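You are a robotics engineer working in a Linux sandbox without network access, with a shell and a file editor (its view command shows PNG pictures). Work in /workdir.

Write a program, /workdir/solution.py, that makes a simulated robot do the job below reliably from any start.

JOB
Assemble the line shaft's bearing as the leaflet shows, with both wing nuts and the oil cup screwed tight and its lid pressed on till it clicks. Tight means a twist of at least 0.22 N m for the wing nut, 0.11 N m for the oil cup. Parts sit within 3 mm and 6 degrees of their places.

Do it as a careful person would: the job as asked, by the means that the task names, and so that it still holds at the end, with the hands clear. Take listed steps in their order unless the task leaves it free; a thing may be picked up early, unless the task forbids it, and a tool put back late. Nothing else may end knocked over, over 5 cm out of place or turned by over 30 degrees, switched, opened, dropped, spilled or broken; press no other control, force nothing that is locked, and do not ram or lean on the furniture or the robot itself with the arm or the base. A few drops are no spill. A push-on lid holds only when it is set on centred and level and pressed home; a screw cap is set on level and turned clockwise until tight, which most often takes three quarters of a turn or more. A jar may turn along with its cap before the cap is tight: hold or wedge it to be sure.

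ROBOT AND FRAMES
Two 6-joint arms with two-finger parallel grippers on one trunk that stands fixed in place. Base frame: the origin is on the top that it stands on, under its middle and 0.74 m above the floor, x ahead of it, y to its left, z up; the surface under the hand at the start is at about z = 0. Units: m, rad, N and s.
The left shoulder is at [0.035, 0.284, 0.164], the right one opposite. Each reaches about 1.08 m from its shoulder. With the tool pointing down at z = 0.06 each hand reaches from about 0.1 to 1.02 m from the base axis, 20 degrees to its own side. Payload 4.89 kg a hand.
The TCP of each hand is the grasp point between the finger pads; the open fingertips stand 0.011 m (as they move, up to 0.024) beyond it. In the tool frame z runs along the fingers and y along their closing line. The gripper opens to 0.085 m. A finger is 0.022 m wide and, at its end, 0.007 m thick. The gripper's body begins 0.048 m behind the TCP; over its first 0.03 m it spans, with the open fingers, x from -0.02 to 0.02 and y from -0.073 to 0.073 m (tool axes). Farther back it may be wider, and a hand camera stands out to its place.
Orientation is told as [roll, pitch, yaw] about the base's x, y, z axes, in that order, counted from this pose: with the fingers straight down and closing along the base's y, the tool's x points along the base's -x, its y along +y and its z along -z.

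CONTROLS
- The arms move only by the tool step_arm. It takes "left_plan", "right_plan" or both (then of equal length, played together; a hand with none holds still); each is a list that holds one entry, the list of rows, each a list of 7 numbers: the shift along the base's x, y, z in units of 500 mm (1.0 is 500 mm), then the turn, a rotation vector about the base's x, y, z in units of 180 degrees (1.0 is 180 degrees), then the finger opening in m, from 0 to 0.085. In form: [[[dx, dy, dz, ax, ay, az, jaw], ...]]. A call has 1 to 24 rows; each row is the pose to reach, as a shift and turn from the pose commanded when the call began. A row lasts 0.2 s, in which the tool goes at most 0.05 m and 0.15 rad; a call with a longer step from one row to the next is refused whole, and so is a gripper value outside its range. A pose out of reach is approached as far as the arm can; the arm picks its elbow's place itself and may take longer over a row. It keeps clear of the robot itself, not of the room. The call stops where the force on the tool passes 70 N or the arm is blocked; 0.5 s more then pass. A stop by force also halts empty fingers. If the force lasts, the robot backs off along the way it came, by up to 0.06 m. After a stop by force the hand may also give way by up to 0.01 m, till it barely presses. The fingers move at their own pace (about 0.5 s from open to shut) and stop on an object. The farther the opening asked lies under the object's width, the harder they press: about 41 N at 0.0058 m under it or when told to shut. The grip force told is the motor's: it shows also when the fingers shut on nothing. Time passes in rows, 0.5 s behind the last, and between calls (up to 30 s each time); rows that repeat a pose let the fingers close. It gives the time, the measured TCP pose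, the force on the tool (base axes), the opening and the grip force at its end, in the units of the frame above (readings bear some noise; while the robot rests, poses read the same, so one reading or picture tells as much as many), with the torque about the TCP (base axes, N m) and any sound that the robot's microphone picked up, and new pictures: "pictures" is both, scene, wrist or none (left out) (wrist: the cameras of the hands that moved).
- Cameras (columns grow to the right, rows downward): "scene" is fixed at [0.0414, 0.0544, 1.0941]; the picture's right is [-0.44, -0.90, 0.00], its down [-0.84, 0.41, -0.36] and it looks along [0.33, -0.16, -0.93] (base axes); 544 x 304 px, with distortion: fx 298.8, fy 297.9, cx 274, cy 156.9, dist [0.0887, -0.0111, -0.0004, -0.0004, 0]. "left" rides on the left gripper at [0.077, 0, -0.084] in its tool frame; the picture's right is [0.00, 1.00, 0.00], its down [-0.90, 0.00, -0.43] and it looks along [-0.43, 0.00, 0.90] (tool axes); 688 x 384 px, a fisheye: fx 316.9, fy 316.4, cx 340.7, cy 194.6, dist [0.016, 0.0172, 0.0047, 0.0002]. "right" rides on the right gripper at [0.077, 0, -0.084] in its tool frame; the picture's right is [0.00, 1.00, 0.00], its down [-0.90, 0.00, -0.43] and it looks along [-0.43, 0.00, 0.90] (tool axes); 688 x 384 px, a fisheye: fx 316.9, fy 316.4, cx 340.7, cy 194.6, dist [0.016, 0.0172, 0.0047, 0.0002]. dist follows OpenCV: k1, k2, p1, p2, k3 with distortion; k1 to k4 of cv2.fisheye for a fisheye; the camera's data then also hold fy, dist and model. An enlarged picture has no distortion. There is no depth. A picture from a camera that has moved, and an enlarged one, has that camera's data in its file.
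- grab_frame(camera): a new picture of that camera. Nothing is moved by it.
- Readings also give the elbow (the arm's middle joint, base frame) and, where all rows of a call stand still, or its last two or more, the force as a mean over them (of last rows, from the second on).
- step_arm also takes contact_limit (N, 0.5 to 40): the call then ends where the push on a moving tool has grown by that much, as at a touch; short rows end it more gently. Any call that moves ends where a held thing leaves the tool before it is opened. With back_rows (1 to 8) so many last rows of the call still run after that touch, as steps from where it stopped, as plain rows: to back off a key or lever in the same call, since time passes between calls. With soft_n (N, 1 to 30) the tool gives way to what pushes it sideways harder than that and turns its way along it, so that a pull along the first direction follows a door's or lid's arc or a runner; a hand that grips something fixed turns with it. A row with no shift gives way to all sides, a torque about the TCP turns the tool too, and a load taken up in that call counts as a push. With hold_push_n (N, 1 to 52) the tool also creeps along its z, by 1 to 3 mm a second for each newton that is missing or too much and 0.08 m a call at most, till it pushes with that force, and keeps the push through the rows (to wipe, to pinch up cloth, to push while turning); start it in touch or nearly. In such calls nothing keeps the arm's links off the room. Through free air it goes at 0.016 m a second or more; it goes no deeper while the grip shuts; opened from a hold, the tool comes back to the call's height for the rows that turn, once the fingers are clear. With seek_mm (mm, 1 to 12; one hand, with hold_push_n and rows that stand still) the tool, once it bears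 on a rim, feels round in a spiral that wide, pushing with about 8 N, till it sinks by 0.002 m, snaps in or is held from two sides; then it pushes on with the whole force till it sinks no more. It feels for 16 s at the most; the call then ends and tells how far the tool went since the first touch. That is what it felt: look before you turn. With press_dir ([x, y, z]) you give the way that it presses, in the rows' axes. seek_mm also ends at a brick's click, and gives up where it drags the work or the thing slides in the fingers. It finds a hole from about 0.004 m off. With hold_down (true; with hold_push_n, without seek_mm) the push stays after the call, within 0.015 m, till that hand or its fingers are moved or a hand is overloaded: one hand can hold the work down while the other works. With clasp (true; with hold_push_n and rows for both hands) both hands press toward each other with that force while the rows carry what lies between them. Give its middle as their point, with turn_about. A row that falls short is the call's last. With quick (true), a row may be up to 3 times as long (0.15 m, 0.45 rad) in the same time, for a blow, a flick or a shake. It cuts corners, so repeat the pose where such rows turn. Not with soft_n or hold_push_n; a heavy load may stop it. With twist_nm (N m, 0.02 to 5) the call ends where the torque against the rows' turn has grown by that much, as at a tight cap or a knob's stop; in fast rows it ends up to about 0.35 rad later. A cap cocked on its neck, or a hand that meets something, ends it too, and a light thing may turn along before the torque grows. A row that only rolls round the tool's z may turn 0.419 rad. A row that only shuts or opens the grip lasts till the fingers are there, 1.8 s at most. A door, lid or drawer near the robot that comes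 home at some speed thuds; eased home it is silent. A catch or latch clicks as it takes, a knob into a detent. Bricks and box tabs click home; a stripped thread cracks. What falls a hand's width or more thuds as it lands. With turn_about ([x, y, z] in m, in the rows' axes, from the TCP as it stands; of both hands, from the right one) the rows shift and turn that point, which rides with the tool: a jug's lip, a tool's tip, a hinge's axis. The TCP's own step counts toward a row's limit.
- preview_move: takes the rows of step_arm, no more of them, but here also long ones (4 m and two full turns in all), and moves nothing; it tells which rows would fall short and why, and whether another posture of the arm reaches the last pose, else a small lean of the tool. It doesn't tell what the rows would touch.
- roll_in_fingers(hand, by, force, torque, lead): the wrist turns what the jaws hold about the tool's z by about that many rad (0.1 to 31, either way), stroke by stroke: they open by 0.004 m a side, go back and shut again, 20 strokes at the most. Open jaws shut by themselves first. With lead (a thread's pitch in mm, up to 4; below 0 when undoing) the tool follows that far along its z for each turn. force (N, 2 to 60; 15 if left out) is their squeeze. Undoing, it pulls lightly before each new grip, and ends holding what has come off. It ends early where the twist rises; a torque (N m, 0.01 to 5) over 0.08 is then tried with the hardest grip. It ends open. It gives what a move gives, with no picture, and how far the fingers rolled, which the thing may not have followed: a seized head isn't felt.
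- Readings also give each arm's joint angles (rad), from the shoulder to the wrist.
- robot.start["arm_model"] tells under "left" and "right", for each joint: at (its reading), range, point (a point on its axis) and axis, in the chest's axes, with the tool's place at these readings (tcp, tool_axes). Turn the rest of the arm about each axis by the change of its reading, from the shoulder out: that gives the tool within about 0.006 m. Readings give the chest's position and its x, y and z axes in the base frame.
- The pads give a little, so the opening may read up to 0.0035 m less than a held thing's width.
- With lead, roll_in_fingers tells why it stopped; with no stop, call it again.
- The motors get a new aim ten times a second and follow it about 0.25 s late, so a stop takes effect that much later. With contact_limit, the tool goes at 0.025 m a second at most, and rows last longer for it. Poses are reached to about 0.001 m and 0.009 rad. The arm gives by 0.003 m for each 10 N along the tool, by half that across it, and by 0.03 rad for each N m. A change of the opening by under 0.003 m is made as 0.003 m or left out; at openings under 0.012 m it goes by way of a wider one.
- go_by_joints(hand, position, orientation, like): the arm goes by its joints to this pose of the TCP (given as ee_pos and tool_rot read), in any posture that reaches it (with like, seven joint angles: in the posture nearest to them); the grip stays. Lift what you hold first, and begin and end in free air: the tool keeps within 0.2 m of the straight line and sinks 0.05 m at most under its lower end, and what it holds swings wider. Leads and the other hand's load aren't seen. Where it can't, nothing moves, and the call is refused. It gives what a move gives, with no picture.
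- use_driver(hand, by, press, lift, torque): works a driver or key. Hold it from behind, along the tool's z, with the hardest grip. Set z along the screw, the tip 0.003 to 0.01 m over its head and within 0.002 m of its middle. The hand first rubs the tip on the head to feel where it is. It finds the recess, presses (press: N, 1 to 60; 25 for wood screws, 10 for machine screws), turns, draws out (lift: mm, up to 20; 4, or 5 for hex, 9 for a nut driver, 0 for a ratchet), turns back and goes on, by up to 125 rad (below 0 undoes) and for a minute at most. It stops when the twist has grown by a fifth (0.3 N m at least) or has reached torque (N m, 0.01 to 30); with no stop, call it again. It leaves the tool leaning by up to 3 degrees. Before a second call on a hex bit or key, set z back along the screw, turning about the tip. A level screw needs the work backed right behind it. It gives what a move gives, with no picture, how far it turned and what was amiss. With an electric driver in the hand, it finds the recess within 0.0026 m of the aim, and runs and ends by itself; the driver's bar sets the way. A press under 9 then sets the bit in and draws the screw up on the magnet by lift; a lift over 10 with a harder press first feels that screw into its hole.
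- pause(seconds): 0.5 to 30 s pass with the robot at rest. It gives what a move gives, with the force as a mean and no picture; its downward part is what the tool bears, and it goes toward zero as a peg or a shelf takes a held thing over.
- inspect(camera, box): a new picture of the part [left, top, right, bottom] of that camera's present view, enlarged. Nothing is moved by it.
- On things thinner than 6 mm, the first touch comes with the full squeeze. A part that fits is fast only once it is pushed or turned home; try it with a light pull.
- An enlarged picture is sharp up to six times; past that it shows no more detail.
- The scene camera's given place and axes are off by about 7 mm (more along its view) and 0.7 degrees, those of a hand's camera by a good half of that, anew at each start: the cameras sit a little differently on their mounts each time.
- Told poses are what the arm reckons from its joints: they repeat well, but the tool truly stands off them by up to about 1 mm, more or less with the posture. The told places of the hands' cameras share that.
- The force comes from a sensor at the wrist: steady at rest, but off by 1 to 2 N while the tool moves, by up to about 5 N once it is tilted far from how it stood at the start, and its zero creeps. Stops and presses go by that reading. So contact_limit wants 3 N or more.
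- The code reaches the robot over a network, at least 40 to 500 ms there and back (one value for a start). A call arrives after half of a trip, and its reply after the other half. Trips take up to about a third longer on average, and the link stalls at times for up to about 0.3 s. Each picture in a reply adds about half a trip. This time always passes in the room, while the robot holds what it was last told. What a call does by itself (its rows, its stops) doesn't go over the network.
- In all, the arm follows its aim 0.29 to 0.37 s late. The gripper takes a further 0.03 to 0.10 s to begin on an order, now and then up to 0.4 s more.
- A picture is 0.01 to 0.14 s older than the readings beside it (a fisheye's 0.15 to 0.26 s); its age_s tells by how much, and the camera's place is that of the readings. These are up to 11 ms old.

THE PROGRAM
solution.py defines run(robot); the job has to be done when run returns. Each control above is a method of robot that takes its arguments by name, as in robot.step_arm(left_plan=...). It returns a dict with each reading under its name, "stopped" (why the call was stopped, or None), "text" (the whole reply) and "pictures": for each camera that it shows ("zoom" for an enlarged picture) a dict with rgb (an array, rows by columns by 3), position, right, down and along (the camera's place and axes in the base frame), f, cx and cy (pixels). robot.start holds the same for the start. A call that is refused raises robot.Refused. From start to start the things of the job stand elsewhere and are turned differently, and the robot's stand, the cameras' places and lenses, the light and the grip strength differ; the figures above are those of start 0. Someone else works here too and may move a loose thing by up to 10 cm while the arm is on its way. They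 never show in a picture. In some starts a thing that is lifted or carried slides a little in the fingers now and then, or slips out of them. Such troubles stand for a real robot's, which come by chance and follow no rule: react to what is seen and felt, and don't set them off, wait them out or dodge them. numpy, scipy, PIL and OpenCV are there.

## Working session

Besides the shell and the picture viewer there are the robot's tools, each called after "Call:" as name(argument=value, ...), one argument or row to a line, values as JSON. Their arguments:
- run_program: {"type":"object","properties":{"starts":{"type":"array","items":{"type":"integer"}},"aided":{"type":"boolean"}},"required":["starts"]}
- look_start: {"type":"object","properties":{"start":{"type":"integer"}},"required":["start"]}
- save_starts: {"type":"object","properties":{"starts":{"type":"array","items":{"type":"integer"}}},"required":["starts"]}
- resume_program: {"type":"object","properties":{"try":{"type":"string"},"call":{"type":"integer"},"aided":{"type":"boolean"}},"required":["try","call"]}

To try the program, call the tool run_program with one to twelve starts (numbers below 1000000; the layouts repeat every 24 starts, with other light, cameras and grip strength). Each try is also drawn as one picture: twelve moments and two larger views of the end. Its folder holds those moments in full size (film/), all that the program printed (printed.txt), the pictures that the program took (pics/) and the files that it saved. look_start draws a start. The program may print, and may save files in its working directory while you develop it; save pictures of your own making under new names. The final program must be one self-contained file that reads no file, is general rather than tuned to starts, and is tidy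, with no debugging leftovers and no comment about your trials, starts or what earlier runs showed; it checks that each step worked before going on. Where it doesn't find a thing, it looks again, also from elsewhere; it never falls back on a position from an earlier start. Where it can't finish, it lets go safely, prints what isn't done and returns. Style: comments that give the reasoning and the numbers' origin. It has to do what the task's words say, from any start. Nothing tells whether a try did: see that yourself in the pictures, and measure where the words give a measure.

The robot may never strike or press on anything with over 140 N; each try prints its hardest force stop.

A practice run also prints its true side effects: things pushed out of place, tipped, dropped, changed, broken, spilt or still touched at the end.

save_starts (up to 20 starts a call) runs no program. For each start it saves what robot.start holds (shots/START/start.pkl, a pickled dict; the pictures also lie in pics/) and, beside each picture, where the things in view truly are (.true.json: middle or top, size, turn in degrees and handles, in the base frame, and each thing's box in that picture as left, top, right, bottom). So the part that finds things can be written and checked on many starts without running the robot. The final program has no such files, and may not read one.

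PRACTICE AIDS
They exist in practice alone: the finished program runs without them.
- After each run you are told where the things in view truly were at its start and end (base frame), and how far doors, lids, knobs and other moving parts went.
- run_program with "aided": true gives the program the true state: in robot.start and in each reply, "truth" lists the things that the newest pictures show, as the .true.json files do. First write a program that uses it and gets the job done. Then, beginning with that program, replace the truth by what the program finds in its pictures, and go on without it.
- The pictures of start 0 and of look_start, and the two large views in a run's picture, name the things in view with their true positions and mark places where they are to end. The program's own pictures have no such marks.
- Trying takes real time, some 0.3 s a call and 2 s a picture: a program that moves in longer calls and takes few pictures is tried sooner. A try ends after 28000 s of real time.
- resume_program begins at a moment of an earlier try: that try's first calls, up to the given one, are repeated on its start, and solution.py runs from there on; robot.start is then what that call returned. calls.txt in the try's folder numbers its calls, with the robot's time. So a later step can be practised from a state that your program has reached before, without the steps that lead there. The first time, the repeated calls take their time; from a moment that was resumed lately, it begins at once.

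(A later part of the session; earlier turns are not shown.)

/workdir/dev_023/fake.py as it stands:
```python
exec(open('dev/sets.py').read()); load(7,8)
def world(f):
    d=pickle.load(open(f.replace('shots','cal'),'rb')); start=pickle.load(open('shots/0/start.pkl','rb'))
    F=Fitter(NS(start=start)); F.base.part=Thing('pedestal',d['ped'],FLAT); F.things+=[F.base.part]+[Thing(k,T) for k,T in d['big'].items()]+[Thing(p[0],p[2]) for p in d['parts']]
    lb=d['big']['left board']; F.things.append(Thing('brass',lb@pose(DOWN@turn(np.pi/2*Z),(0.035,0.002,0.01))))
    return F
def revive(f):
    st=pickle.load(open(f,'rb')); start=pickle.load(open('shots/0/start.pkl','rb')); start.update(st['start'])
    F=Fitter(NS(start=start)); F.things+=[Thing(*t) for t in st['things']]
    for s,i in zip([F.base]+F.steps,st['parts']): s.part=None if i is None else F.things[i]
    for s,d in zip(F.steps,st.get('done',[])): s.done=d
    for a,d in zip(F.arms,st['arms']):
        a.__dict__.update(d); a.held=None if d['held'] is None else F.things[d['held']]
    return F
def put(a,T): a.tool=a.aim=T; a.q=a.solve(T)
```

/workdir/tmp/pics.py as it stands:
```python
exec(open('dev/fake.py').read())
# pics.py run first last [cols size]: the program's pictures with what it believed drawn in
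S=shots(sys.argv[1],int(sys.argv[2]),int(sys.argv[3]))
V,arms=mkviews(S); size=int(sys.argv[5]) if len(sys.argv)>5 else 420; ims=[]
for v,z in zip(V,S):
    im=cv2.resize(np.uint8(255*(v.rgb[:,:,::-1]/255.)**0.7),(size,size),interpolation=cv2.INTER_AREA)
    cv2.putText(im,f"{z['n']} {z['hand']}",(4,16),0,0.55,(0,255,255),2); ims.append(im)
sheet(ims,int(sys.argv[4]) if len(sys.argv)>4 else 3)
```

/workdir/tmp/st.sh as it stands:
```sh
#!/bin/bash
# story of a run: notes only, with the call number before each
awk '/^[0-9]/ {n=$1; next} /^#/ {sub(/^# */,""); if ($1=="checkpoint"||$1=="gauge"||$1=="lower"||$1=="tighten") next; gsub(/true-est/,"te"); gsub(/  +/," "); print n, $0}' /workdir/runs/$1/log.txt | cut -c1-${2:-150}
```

```bash
cd /workdir; for s in 111 114 115; do echo "=== $s"; tmp/st.sh 025_start$s 125 | tail -n +11 | grep -v "plan (\|====" | uniq -f1 -c | sed 's/^ *1 //' | awk '!(/ examine / && $4>0.6 && !prev) && !(/ inspect / && $3>0.6){print} {prev=(/slipped|INJECT|found/)}' | head -100; done
```

```text
=== 111
48 found cup [ 0.457 -0.213 0.014] 0.47 te [-1.2 -0.2 1.3] tilt 64 yaw -56.0
55 examine brass 0.81 [0.275 0.4588 0.0177] 12.0 te [-0. 0.2 0.3] tilt 12 yaw -127.0
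74 INJECT drop brass [0.287 0.064 0.077] in pedestal frame [0. 0. 0.077]
86 examine brass 0.8 [0.2871 0.0634 0.0536] 1.0 te [-0.1 -0.4 -0.6] tilt 0 yaw -31.0
244 INJECT drop spacer [0.236 0.094 0.112] in pedestal frame [0.06 0. 0.111]
246 second spacer: the spacer has slipped out
256 examine spacer 0.78 [0.2361 0.0953 0.073 ] 1.0 te [-0.1 -0.3 -1. ] tilt 0 yaw -32.0
313 plan None
324 first wing nut: the nut has slipped out
333 examine nut 0.74 [ 0.4214 -0.3262 0.0113] 75.0 te [ 0.6 -0.8 0.7] tilt 75 yaw -90.0
333 plan None
348 first wing nut: the nut lay where it could not be taken for mounting
369 INJECT drop nut [0.425 0.066 0.207] in pedestal frame [-0.116 -0.074 0.207]
371 first wing nut: the nut has slipped out
383 examine nut 0.81 [0.4248 0.0661 0.0331] 110.0 te [ 27.2 59.9 -20.1] tilt 0 yaw -120.0
383 first wing nut: the nut is not where it was
426 found nut [ 0.295 -0.189 0.016] 0.58 te [0.4 0.4 1.2] tilt 112 yaw -175.0
426 found nut [0.452 0.126 0.012] 0.53 te [-0.3 0.1 0.6] tilt 0 yaw -120.0
433 examine nut 0.76 [0.4522 0.1263 0.0119] 1.0 te [-0.2 -0.3 1.1] tilt 0 yaw -120.0
433 plan None
448 first wing nut: the nut lay where it could not be taken for mounting
854 INJECT drop cup [0.288 0.064 0.141] in pedestal frame [-0. -0.001 0.141]
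856 oil cup: the left arm was stopped: left the tool
857 oil cup: the cup has slipped out
861 confirm pedestal 0.13
908 found cup [0.354 0.47 0.01 ] 0.41 te [ 13.8 -404.1 123.7] tilt 0 yaw 112.0
915 examine cup 0.41 [0.3542 0.4701 0.0103] 116.0 te [ 13.8 -404.1 123.7] tilt 0 yaw 112.0
915 oil cup: the cup is not where it was
960 found cup [0.248 0.674 0.022] 0.55 te [ 120. -608.1 111.9] tilt 0 yaw 112.0
967 examine cup 0.55 [0.248 0.6741 0.0221] 132.0 te [ 120. -608.1 111.9] tilt 0 yaw 112.0
967 oil cup: the cup is not where it was
      2 1036 oil cup: no cup is found
1157 found cup [0.221 0.68 0.015] 0.52 te [ 147. -613.8 119.3] tilt 0 yaw 112.0
1164 examine cup 0.52 [0.221 0.6798 0.0147] 132.0 te [ 147. -613.8 119.3] tilt 0 yaw 112.0
1164 oil cup: the cup is not where it was
1220 found cup [0.457 0.686 0.007] 0.5 te [ -89.3 -620.5 126.7] tilt 0 yaw 112.0
1226 examine cup 0.5 [0.4573 0.6865 0.0073] 129.0 te [ -89.3 -620.5 126.7] tilt 0 yaw 112.0
1226 oil cup: the cup is not where it was
1299 oil cup: no cup is found
1346 found cup [0.152 0.686 0.009] 0.54 te [ 216.1 -619.8 125.2] tilt 0 yaw 112.0
1353 examine cup 0.54 [0.1519 0.6858 0.0088] 130.0 te [ 216.1 -619.8 125.2] tilt 0 yaw 112.0
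1353 oil cup: the cup is not where it was
1396 found cup [0.365 0.678 0.021] 0.42 te [ 2.7 -611.7 112.6] tilt 0 yaw 112.0
1403 examine cup 0.42 [0.3653 0.6777 0.0214] 118.0 te [ 2.7 -611.7 112.6] tilt 0 yaw 112.0
1403 oil cup: the cup is not where it was
1477 oil cup: no cup is found
1552 found cup [0.32 0.679 0.018] 0.69 te [ 48.4 -612.5 115.6] tilt 0 yaw 112.0
1560 examine cup 0.69 [0.3196 0.6785 0.0184] 122.0 te [ 48.4 -612.5 115.6] tilt 0 yaw 112.0
1560 oil cup: the cup is not where it was
1629 oil cup: no cup is found
1630 UNDONE ['oil cup', 'lid']
1630 peak MB 700
1630 real 5142 sim 4379.6 pictures 378
=== 114
48 found cup [ 0.344 -0.203 0.024] 0.44 te [0.2 2. 1.2] tilt 92 yaw -174.0
55 examine brass 0.8 [0.2136 0.4529 0.0127] 1.0 te [-0.6 -0.9 0.3] tilt 0 yaw 159.0
55 plan None
87 INJECT drop brass [0.321 0.352 0.101] in pedestal frame [0.198 0.205 0.101]
98 examine brass 0.81 [0.321 0.3524 0.0413] 2.0 te [ 43. -8.4 -18.3] tilt 180 yaw 90.0
141 found brass [0.364 0.345 0.022] 0.64 te [-0. -0.5 0.8] tilt 180 yaw 90.0
141 found brass [0.257 0.325 0.022] 0.59 te [ 0.5 -0.2 0.7] tilt 180 yaw 120.0
148 examine brass 0.85 [0.3637 0.3447 0.023 ] 180.0 te [ 0.3 -0.7 -0. ] tilt 180 yaw 90.0
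188 INJECT drop brass [0.294 0.068 0.078] in pedestal frame [0. 0. 0.078]
201 examine brass 0.81 [0.2949 0.0693 0.0534] 0.0 te [ 0.1 -0.3 -0.4] tilt 0 yaw 39.0
257 plan None
271 upper half brass: the brass lay where it could not be taken for mounting
297 INJECT drop brass [0.295 0.069 0.1 ] in pedestal frame [-0. -0. 0.1]
299 upper half brass: the brass has slipped out
310 examine brass 0.8 [0.2953 0.0696 0.0786] 180.0 te [-0.3 -0.6 -0.6] tilt 180 yaw -141.0
365 examine spacer 0.43 [ 0.3586 -0.5542 0.0027] 73.0 te [-109.6 585.2 69.3] tilt 0 yaw 53.0
365 second spacer: the spacer is not where it was
411 found spacer [0.234 0.285 0.016] 0.8 te [ 0.3 -0.9 -0.2] tilt 0 yaw -72.0
418 examine spacer 0.83 [0.2342 0.2854 0.0175] 1.0 te [-0.2 -1.4 -1.5] tilt 0 yaw -72.0
498 plan None
512 first wing nut: the nut lay where it could not be taken for mounting
521 plan None
535 first wing nut: the nut lay where it could not be taken for mounting
     14 965 oil cup: no free way for the right arm
971 UNDONE ['oil cup', 'lid']
971 peak MB 572
971 real 2635 sim 2197.7 pictures 167
=== 115
48 found cup [ 0.521 -0.225 0.012] 0.42 te [-1. 0.9 2.8] tilt 91 yaw -151.0
55 examine brass 0.83 [0.2103 0.4134 0.0125] 1.0 te [-0.3 0.6 0.5] tilt 0 yaw -3.0
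107 INJECT drop shaft [0.31 0.068 0.135] in pedestal frame [ 0.03 -0.068 0.134]
109 shaft: the shaft has slipped out
118 examine shaft 0.69 [0.3097 0.0684 0.0424] 90.0 te [162.3 44.6 -24.4] tilt 144 yaw 26.0
118 shaft: the shaft is not where it was
161 found shaft [0.472 0.112 0.018] 0.62 te [ 0.3 1.4 -0.4] tilt 144 yaw 26.0
168 examine shaft 0.62 [0.4717 0.1116 0.0184] 90.0 te [ 0.3 1.4 -0.4] tilt 144 yaw 26.0
168 shaft: the shaft is not where it was
213 found shaft [0.473 0.112 0.018] 0.57 te [-0.6 1.3 0.1] tilt 144 yaw 26.0
220 examine shaft 0.7 [0.4718 0.1121 0.0188] 90.0 te [ 0.2 0.9 -0.8] tilt 144 yaw 26.0
230 shaft: the shaft has slipped out
240 examine shaft 0.69 [0.425 0.0628 0.0182] 90.0 te [-0. 1.2 -0.2] tilt 135 yaw -72.0
290 INJECT drop brass [0.346 0.142 0.113] in pedestal frame [ 0.082 -0.132 0.113]
293 upper half brass: the brass has slipped out
302 examine brass 0.84 [0.3464 0.1419 0.0093] 180.0 te [ 18.6 -41.9 16.7] tilt 90 yaw 73.0
302 upper half brass: the brass is not where it was
347 found brass [0.365 0.099 0.025] 0.57 te [0.4 1.2 1. ] tilt 90 yaw 73.0
354 examine brass 0.82 [0.3646 0.0991 0.0263] 90.0 te [ 0.4 0.9 -0.3] tilt 90 yaw 73.0
354 plan None
372 upper half brass: the brass lay where it could not be taken for mounting
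382 plan None
396 upper half brass: the brass lay where it could not be taken for mounting
405 plan None
419 upper half brass: the brass lay where it could not be taken for mounting
429 plan None
443 upper half brass: the brass lay where it could not be taken for mounting
452 plan None
466 upper half brass: the brass lay where it could not be taken for mounting
476 plan None
491 upper half brass: the brass lay where it could not be taken for mounting
501 plan None
517 upper half brass: the brass lay where it could not be taken for mounting
526 plan None
540 upper half brass: the brass lay where it could not be taken for mounting
549 plan None
560 upper half brass: the fingers did not shut on the brass as they should
569 plan None
583 upper half brass: the brass lay where it could not be taken for mounting
592 plan None
606 upper half brass: the brass lay where it could not be taken for mounting
616 plan None
630 upper half brass: the brass lay where it could not be taken for mounting
631 UNDONE ['upper half brass', 'first spacer', 'second spacer', 'yoke', 'first wing nut', 'second wing nut', 'oil cup', 'lid
631 peak MB 575
631 real 1604 sim 1313.7 pictures 141
```

```bash
cd /workdir; L() { awk -v a=$2 -v b=$3 '/^[0-9]/{n=$1} n>=a&&n<=b' runs/025_start$1/log.txt | cut -c1-${4:-200}; }; L 111 853 861; echo; L 98 503 519 | uniq; echo; L 114 955 966 | uniq; echo; L 105 466 470; L 115 161 168 | grep "#"
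```

```text
853 inspect left
#    gauge 0.73 0.77 [0.7, 16.5, 15.0]
854 t1966.2 step_arm left_plan=1 | [0.2883 0.063  0.1625] F[-0.2  0.5  0.6] M[-0.09 -0.05  0.  ] w0.0292 g36.3
#    INJECT drop cup [0.288 0.064 0.141] in pedestal frame [-0.    -0.001  0.141]
855 t1968.1 step_arm left_plan=3 | [0.2883 0.063  0.1625] F[0.1 0.6 1.4] M[-0.1  -0.03  0.01] w0.0554 g0.1
856 t1969.9 step_arm left_plan=2 | [0.288  0.063  0.1627] F[-2.1  0.4  1.2] M[-0.11 -0.09 -0.01] w0.0288 g36.8
# oil cup: the left arm was stopped: left the tool
857 t1973.6 step_arm right_plan=13 | [ 0.3298 -0.4998  0.3299] F[-0.7 -0.9 -0.6] M[ 0.14 -0.07 -0.03] w0.085 g0.2
# oil cup: the cup has slipped out
859 t1980.9 step_arm left_plan=20 | [0.3912 0.0229 0.3892] F[ 0.1 -0.2  0.6] M[ 0.02 -0.03 -0.04] w0.0853 g0.0
860 t1982.8 pause seconds=1.0 | [0.3914 0.0229 0.389 ] F[0.2 0.  0.4] M[-0.01  0.   -0.03] w0.0853 g0.1 | [ 0.3299 -0.4998  0.3298] F[-1.2 -1.2 -0.2] M[ 0.18 -0.15 -0.02] w0.085 g0.0
861 inspect left
#    confirm pedestal 0.13

503 inspect left
#    gauge 0.76 None None
504 t1120.8 step_arm right_plan=1 | [ 0.4291 -0.0134  0.1444] F[ 1.3 -3.7  0.9] M[-0.02  0.21  0.44] w0.0442 g37.8
505 t1122.5 step_arm left_plan=2 | [0.4535 0.0434 0.2045] F[ 0.3 -0.3 -1.9] M[-0.11  0.09 -0.07] w0.0304 g0.0
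506 t1124.2 step_arm left_plan=4 | [0.4461 0.0215 0.1719] F[-0.7 -0.1 -0.9] M[-0.07 -0.04  0.03] w0.0304 g0.0
507 t1125.9 pause seconds=1.0 | [0.4463 0.0215 0.1721] F[-0.4 -0.1 -1.1] M[-0.08 -0.02  0.02] w0.0304 g0.1 | [ 0.4291 -0.0134  0.1444] F[ 1.3 -3.5  1.1] M[-0.06  0.23  0.42] w0.0442 g38.5
508 inspect right
509 inspect left
#    gauge 0.79 None None
510 t1128.4 step_arm left_plan=2 | [0.4463 0.0216 0.172 ] F[-0.3  0.  -1.1] M[-0.1  0.   0. ] w0.0243 g0.1
511 t1129.5 step_arm left_plan=1 | [0.4454 0.0182 0.168 ] F[ 0.2 -1.2 -1.1] M[ 0.06  0.07 -0.06] w0.0243 g0.1
512 t1130.7 step_arm left_plan=2 | [0.4455 0.0183 0.168 ] F[ 0.  -0.8 -1.1] M[ 0.02  0.05 -0.04] w0.0243 g0.0
513 t1131.8 step_arm left_plan=1 | [0.4443 0.0187 0.1689] F[ 0.6 -1.7 -1.4] M[ 0.1   0.12 -0.11] w0.0243 g0.0
514 t1134.5 step_arm left_plan=9 contact_limit=6 | [0.4406 0.0045 0.1481] F[-0.1 -0.4 -1.6] M[-0.07  0.06 -0.03] w0.0243 g0.0
515 t1136.0 step_arm left_plan=2 | [0.4407 0.0045 0.1482] F[-0.2 -0.2 -1.3] M[-0.04  0.04 -0.02] w0.0182 g38.3
516 t1137.2 pause seconds=0.5 | [0.4407 0.0045 0.1482] F[-0.4 -0.3 -1.3] M[-0.03 -0.01 -0.01] w0.0182 g37.9 | [ 0.4291 -0.0134  0.1443] F[ 1.8 -3.6  0.6] M[-0.12  0.31  0.46] w0.0442 g38.1
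517 t1138.7 step_arm right_plan=2 | [ 0.4291 -0.0134  0.1443] F[ 1.8 -3.6  1.7] M[-0.06  0.26  0.49] w0.056 g0.0
518 t1141.2 step_arm right_plan=8 | [ 0.3863 -0.065   0.1639] F[ 1.7 -3.4  0.9] M[0.01 0.18 0.45] w0.056 g0.0
# first wing nut: no free way for the right arm
# checkpoint 6 at call 518, t 1141, real 1530
519 t1176.9 step_arm left_plan=24 contact_limit=5 | [0.4407 0.0041 0.0302] F[-0.3 -0.5 -0.8] M[-0.04  0.   -0.01] w0.0182 g37.8

955 t2132.4 pause seconds=1.0 | [0.4486 0.0294 0.1813] F[-1.8 -2.1  0.9] M[ 0.33 -0.27  0.15] w0.0415 g0.0 | [ 0.4311 -0.0069  0.1526] F[-1.6 -0.6 -2.7] M[ 0.14 -0.21 -0.03] w0.03 g33.8
956 inspect right
957 inspect left
#    gauge 0.77 None None
958 t2135.2 step_arm left_plan=2 | [0.4486 0.0294 0.1813] F[-1.8 -2.3  0.9] M[ 0.35 -0.28  0.14] w0.0355 g0.2
959 t2136.4 step_arm left_plan=1 | [0.4474 0.0267 0.1778] F[-0.6 -2.8  1.8] M[ 0.48 -0.15  0.04] w0.0355 g0.1
960 t2137.8 step_arm left_plan=2 | [0.4474 0.0267 0.1779] F[-0.7 -3.1  1.7] M[ 0.5  -0.16  0.05] w0.0355 g0.0
961 t2140.5 step_arm left_plan=9 contact_limit=6 | [0.4437 0.013  0.1574] F[-1.  -2.4  0.7] M[ 0.35 -0.2   0.07] w0.0355 g0.0
962 t2142.1 step_arm left_plan=2 | [0.4438 0.0132 0.1578] F[-1.2 -2.1  2. ] M[ 0.24 -0.17  0.03] w0.0283 g33.6
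963 t2143.4 pause seconds=0.5 | [0.4438 0.0132 0.1578] F[-1.3 -2.   2.3] M[ 0.27 -0.13  0.05] w0.0283 g33.6 | [ 0.4312 -0.0069  0.1523] F[-1.4 -1.3 -4.5] M[ 0.13 -0.22 -0.05] w0.03 g33.9
964 t2145.0 step_arm right_plan=2 | [ 0.4312 -0.0069  0.1522] F[-1.6 -0.7 -1.9] M[ 0.16 -0.23 -0.01] w0.042 g0.1
965 t2147.6 step_arm right_plan=8 | [ 0.388  -0.0579  0.1735] F[-1.5 -0.8 -2. ] M[ 0.17 -0.21 -0.01] w0.042 g0.0
# oil cup: no free way for the right arm
# checkpoint 8 at call 965, t 2148, real 2560
966 t2183.3 step_arm left_plan=24 contact_limit=5 | [0.4437 0.0129 0.0387] F[-0.8 -2.2  0.1] M[ 0.3  -0.16  0.09] w0.0283 g33.6

466 t1010.4 step_arm left_plan=9 contact_limit=6 | [0.2872 0.2789 0.0389] F[ 0.  -0.6 -0.3] M[ 0.12 -0.01  0.03] w0.0384 g0.0
467 t1011.8 step_arm left_plan=2 | [0.2871 0.2789 0.0388] F[-0.3 -0.2 -0.1] M[ 0.07 -0.05  0.03] w0.0125 g0.0
468 t1012.9 pause seconds=0.5 | [0.2871 0.2789 0.0388] F[ 0.  -0.7 -0.5] M[ 0.15 -0.01  0.03] w0.0125 g0.0 | [ 0.3312 -0.5     0.33  ] F[ 0.3  0.3 -1.1] M[-0.05  0.04 -0.02] w0.0852 g0.0
469 t1014.2 step_arm left_plan=2 | [0.2871 0.2789 0.0388] F[-0.2 -0.3 -0.2] M[ 0.09 -0.03  0.03] w0.0384 g0.1
470 t1016.0 step_arm left_plan=5 | [0.2866 0.2788 0.0886] F[ 0.4 -0.2 -0.4] M[0.09 0.06 0.  ] w0.0384 g0.0
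# second spacer: the fingers did not shut on the spacer as they should
#    found shaft [0.472 0.112 0.018] 0.62 true-est [ 0.3  1.4 -0.4] tilt 144 yaw 26.0
# checkpoint survey2 at call 161, t 337, real 607
#    examine shaft 0.62 [0.4717 0.1116 0.0184] 90.0 true-est [ 0.3  1.4 -0.4] tilt 144 yaw 26.0
# shaft: the shaft is not where it was
```

```bash
cd /workdir; python tmp/pics.py 025_start96 186 196 3 500
```

```text
(no output)
```

View /workdir/tmp/v.png

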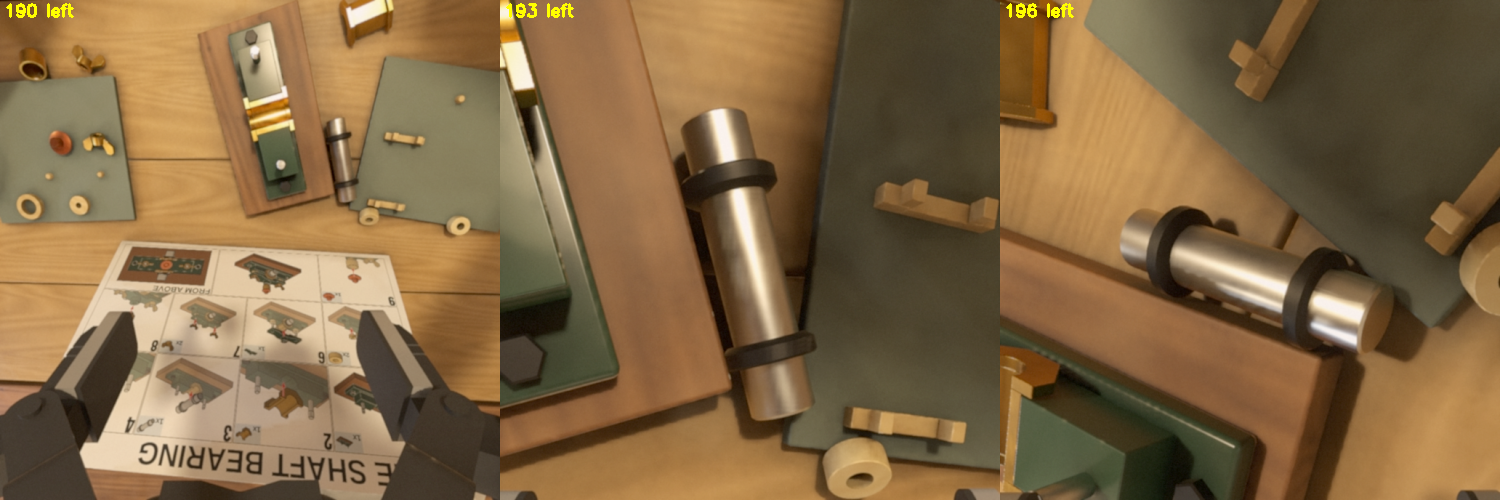

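```bash
cd /workdir && wc -l dev/p*.py dev/e*.py && cat mk.sh
```

```text
   319 dev/p1_geometry.py
    59 dev/p2_models.py
   157 dev/p3_arm.py
   182 dev/p4_view.py
   341 dev/p5_motion.py
   227 dev/p6_find.py
   220 dev/p7_grasp.py
   786 dev/p8_job.py
     8 dev/p9_run.py
    50 dev/e1.py
    13 dev/e2.py
    32 dev/e3.py
  2394 total
#!/bin/bash
# mk.sh experiment.py [checkpoint.pkl]
cd /workdir
cat dev/p[1-8]_*.py dev/h.py $1 > solution.py
if [ -n "$2" ]; then python - <<PY >> solution.py
import base64,zlib,pickle,sys
b=open('$2','rb').read(); print('STATE=%r'%base64.b64encode(zlib.compress(b)).decode()); print('resume at call',pickle.loads(b)['n'],file=sys.stderr)
PY
else echo "STATE=None" >> solution.py; fi
python -m py_compile solution.py
```

```bash
cd /workdir && cat dev/p1_*.py dev/p2_*.py
```

```text
import collections
import contextlib
import functools
import itertools
import operator
import re

import cv2
import numpy as np
from scipy import ndimage
from scipy.sparse import csgraph
from scipy.spatial.transform import Rotation

MM = 0.001
X, Y, Z = np.eye(3)
first = operator.itemgetter(0)


# ------------------------------------------------------------------ geometry

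def unit(v):
    v = np.asarray(v, float)
    return v / (np.linalg.norm(v, axis=-1, keepdims=True) + 1e-12)


def turn(vector):
    return Rotation.from_rotvec(vector).as_matrix()


def rotvec(R):
    return Rotation.from_matrix(R).as_rotvec()


def pose(R=np.eye(3), p=(0, 0, 0)):
    """A 4 x 4 pose, or a stack of them."""
    R, p = np.asarray(R), np.asarray(p)
    T = np.zeros(np.broadcast_shapes(R.shape[:-2], p.shape[:-1]) + (4, 4))
    T[..., :3, :3], T[..., :3, 3], T[..., 3, 3] = R, p, 1
    return T


def shift(v):
    return pose(p=v)


def spin(vector):
    return pose(turn(vector))


def back(tool, by):
    """A tool's pose drawn back along its fingers."""
    return tool @ shift(-by * Z)


def screwed(T, axis, by, pitch=0.0):
    """A pose turned clockwise about the plumb line through a point, sinking as on a thread."""
    by = np.asarray(by)[..., None]
    return shift(axis - by * pitch / (2 * np.pi) * Z) @ spin(-by * Z) @ shift(-axis) @ T


def inv(T):
    return np.linalg.inv(T)


def apply(T, points):
    """Points carried by a pose; a stack of poses gives a stack of point sets."""
    points = np.asarray(points)
    origin = T[..., :3, 3] if points.ndim == 1 else T[..., None, :3, 3]
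    return points @ np.swapaxes(T[..., :3, :3], -1, -2) + origin


def frame(y, z, p=(0, 0, 0)):
    """The pose with this z axis whose y axis lies nearest to the one given."""
    z = unit(z)
    x = unit(np.cross(y, z))
    return pose(np.stack(np.broadcast_arrays(x, np.cross(z, x), z), -1), p)


def angle(a, b):
    return np.arccos(np.clip(np.sum(unit(a) * unit(b), -1), -1, 1))


def gap(A, B):
    """Distance and angle between two poses."""
    return (np.linalg.norm(A[:3, 3] - B[:3, 3]),
            np.linalg.norm(rotvec(A[:3, :3] @ B[:3, :3].T)))


def shares(steps):
    """Even steps from 0, which is left out, to 1."""
    steps = max(1, int(np.ceil(steps)))
    return np.arange(1, steps + 1) / steps


def between(A, B, share):
    """The poses at such shares of the straight way from A to B."""
    s = np.asarray(share)[..., None]
    R = turn(s * rotvec(B[:3, :3] @ A[:3, :3].T)) @ A[:3, :3]
    return pose(R, A[:3, 3] + s * (B[:3, 3] - A[:3, 3]))


def heading(a):
    return np.stack([np.cos(a), np.sin(a), np.zeros_like(a)], -1)


def circle(count):
    return np.arange(count) * 2 * np.pi / count


def sphere(count):
    """Directions spread evenly all round (a Fibonacci lattice)."""
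    k = np.arange(count)
    z = 1 - (2 * k + 1) / count
    return heading(k * np.pi * (3 - 5 ** 0.5)) * np.sqrt(1 - z * z)[:, None] + z[:, None] * Z


# -------------------------------------------------------------------- shapes

def outline_distance(outline, points):
    """Signed distance of 2-d points from a polygon, below zero inside."""
    nearest = np.full(points.shape[:-1], np.inf)
    inside = np.zeros(points.shape[:-1], bool)
    for a, b in zip(outline, np.roll(outline, -1, 0)):
        e, d = b - a, points - a
        s = np.clip(d @ e / (e @ e), 0, 1)
        nearest = np.minimum(nearest, np.linalg.norm(d - s[..., None] * e, axis=-1))
        if e[1]:
            crosses = (a[1] > points[..., 1]) != (b[1] > points[..., 1])
            inside ^= crosses & (d[..., 0] < d[..., 1] * e[0] / e[1])
    return np.where(inside, -nearest, nearest)


class Solid:
    """An outline (mm) drawn out from low to high or, without them, spun about an axis.

    Drawn out along z it is given as (x, y), along y as (x, z); spun, as (radius, height).
    """
    FACETS = 40

    def __init__(self, outline, low=None, high=None, axis='z', at=(0, 0, 0)):
        outline = np.array(outline, float) * MM
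        if cv2.contourArea(outline.astype(np.float32), oriented=True) < 0:
            outline = outline[::-1]
        self.outline = outline
        self.span = None if low is None else (low * MM, high * MM)
        self.order = [0, 1, 2] if axis == 'z' else [0, 2, 1]
        self.at = np.array(at) * MM

    def edges(self):
        """Each edge as its two ends and the normals of the two faces that meet there."""
        o = self.outline
        along = unit(np.roll(o, -1, 0) - o)
        normal = np.stack([along[:, 1], -along[:, 0]], 1)
        found = []
        for a, b, before, n in zip(o, np.roll(o, -1, 0), np.roll(normal, 1, 0), normal):
            if self.span:
                low, high = self.span
                found += [[(*a, low), (*a, high), (*before, 0), (*n, 0)],
                          [(*a, low), (*b, low), (*n, 0), -Z], [(*a, high), (*b, high), (*n, 0), Z]]
                continue
            half = np.pi / self.FACETS
            for t in circle(self.FACETS):
                def spun(v, by):
                    return v[0] * np.cos(t + by), v[0] * np.sin(t + by), v[1]
                if a[0] > 0:
                    found.append([spun(a, -half), spun(a, half), spun(before, 0), spun(n, 0)])
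                if a[0] + b[0] > 0 and abs(n[0]) > 0.05:
                    found.append([spun(a, 0), spun(b, 0), spun(n, -half), spun(n, half)])
        found = np.array(found)[..., self.order]
        found[:, :2] += self.at
        return found

    def distance(self, axes):
        """Signed distance on the grid that three coordinate lists span."""
        u, v, w = (axes[k] - self.at[k] for k in self.order)
        if self.span:
            flat = outline_distance(self.outline, np.stack(np.meshgrid(u, v, indexing='ij'), -1))
            flat = flat[:, :, None].astype(np.float32)
            end = np.maximum(self.span[0] - w, w - self.span[1]).astype(np.float32)
            d = (np.hypot(np.maximum(flat, 0), np.maximum(end, 0))
                 + np.minimum(np.maximum(flat, end), 0))
        else:
            # The axis is no surface, so the outline's points on it are moved past it.
            outline = np.where((self.outline[:, :1] == 0) & [True, False], -1.0, self.outline)
            radius, step = np.hypot(u[:, None], v), 0.1 * MM
            radii = np.arange(0, radius.max() + 2 * step, step)
            table = outline_distance(outline, np.stack(np.meshgrid(radii, w, indexing='ij'), -1))
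            d = table.astype(np.float32)[np.rint(radius / step).astype(int)]
        return d.transpose(self.order)


class Shape:
    """A rigid thing: points along its edges to match with pictures, and a distance grid
    that tells what is hidden and what would collide.

    It looks the same 'fold' times in a turn about its z axis (0: it is round), and with
    'flips' also upside down. 'only' picks the edge points that are to be matched.
    """
    SIGHTS = sphere(400)

    def __init__(self, solids, holes=(), voxel=0.5 * MM, spacing=MM, fold=2, flips=False, only=None):
        self.fold, self.flips, self.sketches = fold, flips, {}
        edges = np.concatenate([s.edges() for s in solids])
        corners = edges[:, :2].reshape(-1, 3)
        self.low, self.high = corners.min(0), corners.max(0)
        self.middle = (self.low + self.high) / 2
        self.radius = np.linalg.norm(corners - self.middle, axis=1).max()
        self.voxel, self.origin = voxel, self.low - 12 * voxel
        axes = [np.arange(a, b + 12.5 * voxel, voxel) for a, b in zip(self.origin, self.high)]
        self.grid = solids[0].distance(axes)
        for s in solids[1:]:
            self.grid = np.minimum(self.grid, s.distance(axes))
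        for s in holes:
            self.grid = np.maximum(self.grid, -s.distance(axes))
            rims = s.edges()
            rims[:, 2:] *= -1
            rims[:, 2:, 2] *= -1
            edges = np.concatenate([edges, rims])
        self.grid = np.ascontiguousarray(self.grid)

        a, b, n1, n2 = edges.transpose(1, 0, 2)
        length = np.linalg.norm(b - a, axis=1)
        count = np.maximum(1, np.rint(length / spacing)).astype(int)
        k = np.repeat(np.arange(len(edges)), count)
        s = np.concatenate([(np.arange(c) + 0.5) / c for c in count])
        points = a[k] + s[:, None] * (b - a)[k]
        outward = unit(n1 + n2)[k]
        # Edges that lie buried where two solids join are dropped.
        keep = ((self.distance(points + 1.2 * voxel * outward) > 0.3 * voxel)
                & (np.abs(self.distance(points)) < voxel))
        keep &= only(points) if only else True
        k = k[keep]
        self.points, self.outward = points[keep], outward[keep]
        self.tangent, self.normals = unit(b - a)[k], (n1[k], n2[k])
        self.length = (length / count)[k]
        self.sharp = angle(n1, n2)[k] > np.radians(28)
        cell = np.floor(self.points / (self.radius / 6)).astype(int)
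        self.skin = self.points[np.unique(cell, axis=0, return_index=True)[1]]

    def distance(self, points):
        """Signed distance from the surface; outside the grid a close lower bound."""
        index = (points.reshape(-1, 3) - self.origin) / self.voxel
        within = np.clip(index, 0, np.array(self.grid.shape) - 1)
        d = ndimage.map_coordinates(self.grid, within.T, order=1, prefilter=False)
        beyond = np.linalg.norm(index - within, axis=1) * self.voxel
        rim = 12 * self.voxel
        d = np.where(beyond > 0, np.sqrt(d * d + beyond * (beyond + 2 * rim)), d)
        return d.reshape(points.shape[:-1])

    def hides(self, points, eye):
        """Whether the shape stands between each of the points and the eye."""
        ray = unit(eye - points)
        with np.errstate(divide='ignore', invalid='ignore'):
            ends = np.stack([self.low - points, self.high - points]) / ray
        enter = np.maximum(np.nanmax(ends.min(0), 1), 0)
        leave = np.minimum(np.nanmin(ends.max(0), 1), np.linalg.norm(eye - points, axis=1))
        hidden = leave > enter
        s = enter[hidden, None] + (leave - enter)[hidden, None] * np.linspace(0.15, 1, 24) ** 2
        probes = points[hidden, None] + s[..., None] * ray[hidden, None]
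        index = np.rint((probes - self.origin) / self.voxel).astype(int)
        hidden[hidden] = (self.grid[tuple(index.transpose(2, 0, 1))] < -0.4 * self.voxel).any(1)
        return hidden

    def visible(self, eye, every=1):
        """Which edge points show from the eye, and which of these lie on a contour."""
        sight = eye - self.points
        front1, front2 = (np.sum(n * sight, 1) > 0 for n in self.normals)
        contour = front1 != front2
        k = np.flatnonzero(contour | (self.sharp & front1))[::every]
        k = k[~self.hides(self.points[k] + 0.7 * self.voxel * self.outward[k], eye)]
        return k, contour[k]

    def sketch(self, sight, count=48):
        """A few edge points that stand for the look from one of SIGHTS, and the length of
        edge that shows from there."""
        if sight not in self.sketches:
            direction = self.SIGHTS[sight]
            k, contour = self.visible(self.middle + 0.27 * direction, 2)
            length = self.length[k] * np.linalg.norm(np.cross(self.tangent[k], direction), axis=1)
            run = np.cumsum(np.r_[0, length * np.where(contour, 1.0, 0.6)])
            chosen = np.r_[0, k][np.searchsorted(run, (np.arange(count) + 0.5) / count * run[-1])]
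            self.sketches[sight] = chosen, run[-1]
        return self.sketches[sight]

    def twins(self, steps=24):
        """The poses, in its own frame, in which it looks the same."""
        turns = spin(circle(self.fold or steps)[:, None] * Z)
        if self.flips:
            flip = shift(self.middle) @ spin(np.pi * X) @ shift(-self.middle)
            turns = np.concatenate([turns, turns @ flip])
        return turns

    def apart(self, A, B):
        """How far the shape's rim is from pose to pose, whichever way round it is."""
        moved = np.linalg.norm(apply(A, self.middle) - apply(B, self.middle), axis=-1)
        R = np.swapaxes(A[..., None, :3, :3], -1, -2) @ B[..., None, :3, :3] @ self.twins(60)[:, :3, :3]
        cosine = (np.trace(R, axis1=-2, axis2=-1).max(-1) - 1) / 2
        return moved + self.radius * np.arccos(np.clip(cosine, -1, 1))


def box(x, y, z, at=(0, 0, 0)):
    """A block of x by y mm about a middle, between the two heights z."""
    corners = np.array([(-1, -1), (1, -1), (1, 1), (-1, 1)]) * (x / 2, y / 2)
    return Solid(corners, *z, at=at)


def mirrored(half):
    """A whole outline from its half at x above 0."""
    return list(half) + [(-x, z) for x, z in half[::-1]]


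def hexagon(radius, start=0.0):
    return radius * heading(circle(6) + start)[:, :2]


def ring(inner, outer, low, high, at=(0, 0, 0)):
    return Solid([(inner, low), (outer, low), (outer, high), (inner, high)], at=at)




def half_octagon(across):
    """The outline of a half brass: half an octagon, less the 25.6 mm bore."""
    a, b = across / 2, across / 2 * np.tan(np.pi / 8)
    bore = 12.8 * heading(np.linspace(0, -np.pi, 17))[:, :2]
    return [(-a, 0), (-a, -b), (-b, -a), (b, -a), (a, -b), (a, 0)] + bore.tolist()


@functools.cache
def shapes():
    """The kit, in mm, as measured from the hand cameras' pictures. Each part's z axis points
    up when it is mounted, except the shaft's, which runs along it."""
    stud = [(0, 60), (5, 60), (5, 98.6), (4, 100), (0, 100)]
    block = mirrored([(8, 46), (19.3, 57.3), (19.3, 65.2), (76, 65.2), (76, 30)])
    shaft = [(12.5, 29), (17.8, 29), (17.8, 34.8), (12.5, 34.8), (12.5, 54), (11.5, 55), (0, 55)]
    spacer = [(5.55, 0), (12.4, 0), (13.05, 0.6), (13.05, 11.4), (12.4, 12), (5.55, 12)]
    yoke = mirrored([(8.5, 7), (16, 0), (74.8, 0), (74.8, 11.8), (40, 11.8), (22, 20.7)])
    hub = [(5.3, 0.9), (6.15, 0), (10, 0), (8.85, 11), (5.3, 11)]
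    wing = [(8.6, 2), (21.9, 12.1), (21.8, 21), (18, 24.8), (12.2, 23.9), (7, 11)]
    cup = [(0, 0), (3.6, 0), (3.6, 7), (8, 7), (8, 11.7), (14.9, 15.9), (14.9, 38), (12.65, 38),
           (12.65, 18), (0, 18)]
    lid = [(0, 0), (11.5, 0), (12.45, 1), (12.45, 6), (16, 6), (16, 9), (7, 11), (7, 20),
           (5.5, 23), (0, 23)]
    peg = [(0, 9), (4.4, 9), (4.4, 17), (3.2, 18.5), (0, 18.5)]
    board = box(199.5, 219.5, (0, 10))
    cradles = [box(8, width, (9, top), (x, -62 + y, 0)) for x in (-5, 85)
               for width, top, y in ((52, 19, 0), (6, 29.5, -16), (6, 29.5, 16))]
    easel = Solid([(-97, 0), (97, 0), (97, 265), (75, 265)], -210, 210, 'y')
    fine, coarse = dict(voxel=0.35 * MM, spacing=0.7 * MM), dict(voxel=MM, spacing=1.5 * MM)
    rough = dict(voxel=4 * MM, spacing=4 * MM, fold=1)

    def low_front(points):
        return (points[:, 0] < 0.66 * points[:, 2] - 0.095) & (points[:, 2] < 0.1)

    return {
        'pedestal': Shape(
            [box(240, 130, (0, 22)), box(208, 55, (22, 35)), Solid(block, -20, 20, 'y')]
            + [Solid(stud, at=(x, 0, 0)) for x in (-60, 60)]
            + [Solid(hexagon(8.7), 31, 38.5, at=(x, 0, 0)) for x in (-91.5, 91.5)], **coarse),
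        'leaflet': Shape([easel], only=low_front, **rough),
        # Only its corners tell whether it has been moved sideways.
        'leaflet corners': Shape([easel], only=lambda p: low_front(p) & (abs(p[:, 1]) > 0.17), **rough),
        'left board': Shape([board, *cradles] + [Solid(peg, at=(-62, y, 0)) for y in (-5, 55)],
                            fold=1, **coarse),
        'right board': Shape([board, ring(4.1, 14.1, 9, 20, (74, 30, 0)), ring(12, 19.1, 9, 20, (74, -50, 0))]
                             + [Solid(peg, at=(30, y, 0)) for y in (-10, 70)], fold=1, **coarse),
        'brass': Shape([Solid(half_octagon(38), -20.9, 20.9, 'y'),
                        Solid(half_octagon(49.7), 20.8, 25.9, 'y'),
                        Solid(half_octagon(49.7), -25.9, -20.8, 'y')]),
        'shaft': Shape([Solid(shaft + [(r, -z) for r, z in shaft[::-1]])], fold=0, flips=True),
        'spacer': Shape([Solid(spacer)], fold=0, flips=True, **fine),
        'yoke': Shape([Solid(yoke, -19.7, 19.7, 'y'), ring(4.1, 14, 15, 38.3)],
                      [ring(0, 5.75, 0, 11.8, (x, 0, 0)) for x in (-60, 60)]),
        'nut': Shape([Solid(hub), Solid(wing, -2.1, 2.1, 'y'),
                      Solid([(-x, z) for x, z in wing], -2.1, 2.1, 'y')], **fine),
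        'cup': Shape([Solid(cup), Solid(hexagon(10), 6, 11)], fold=6, **fine),
        'lid': Shape([Solid(lid)], fold=0, **fine),
    }
```

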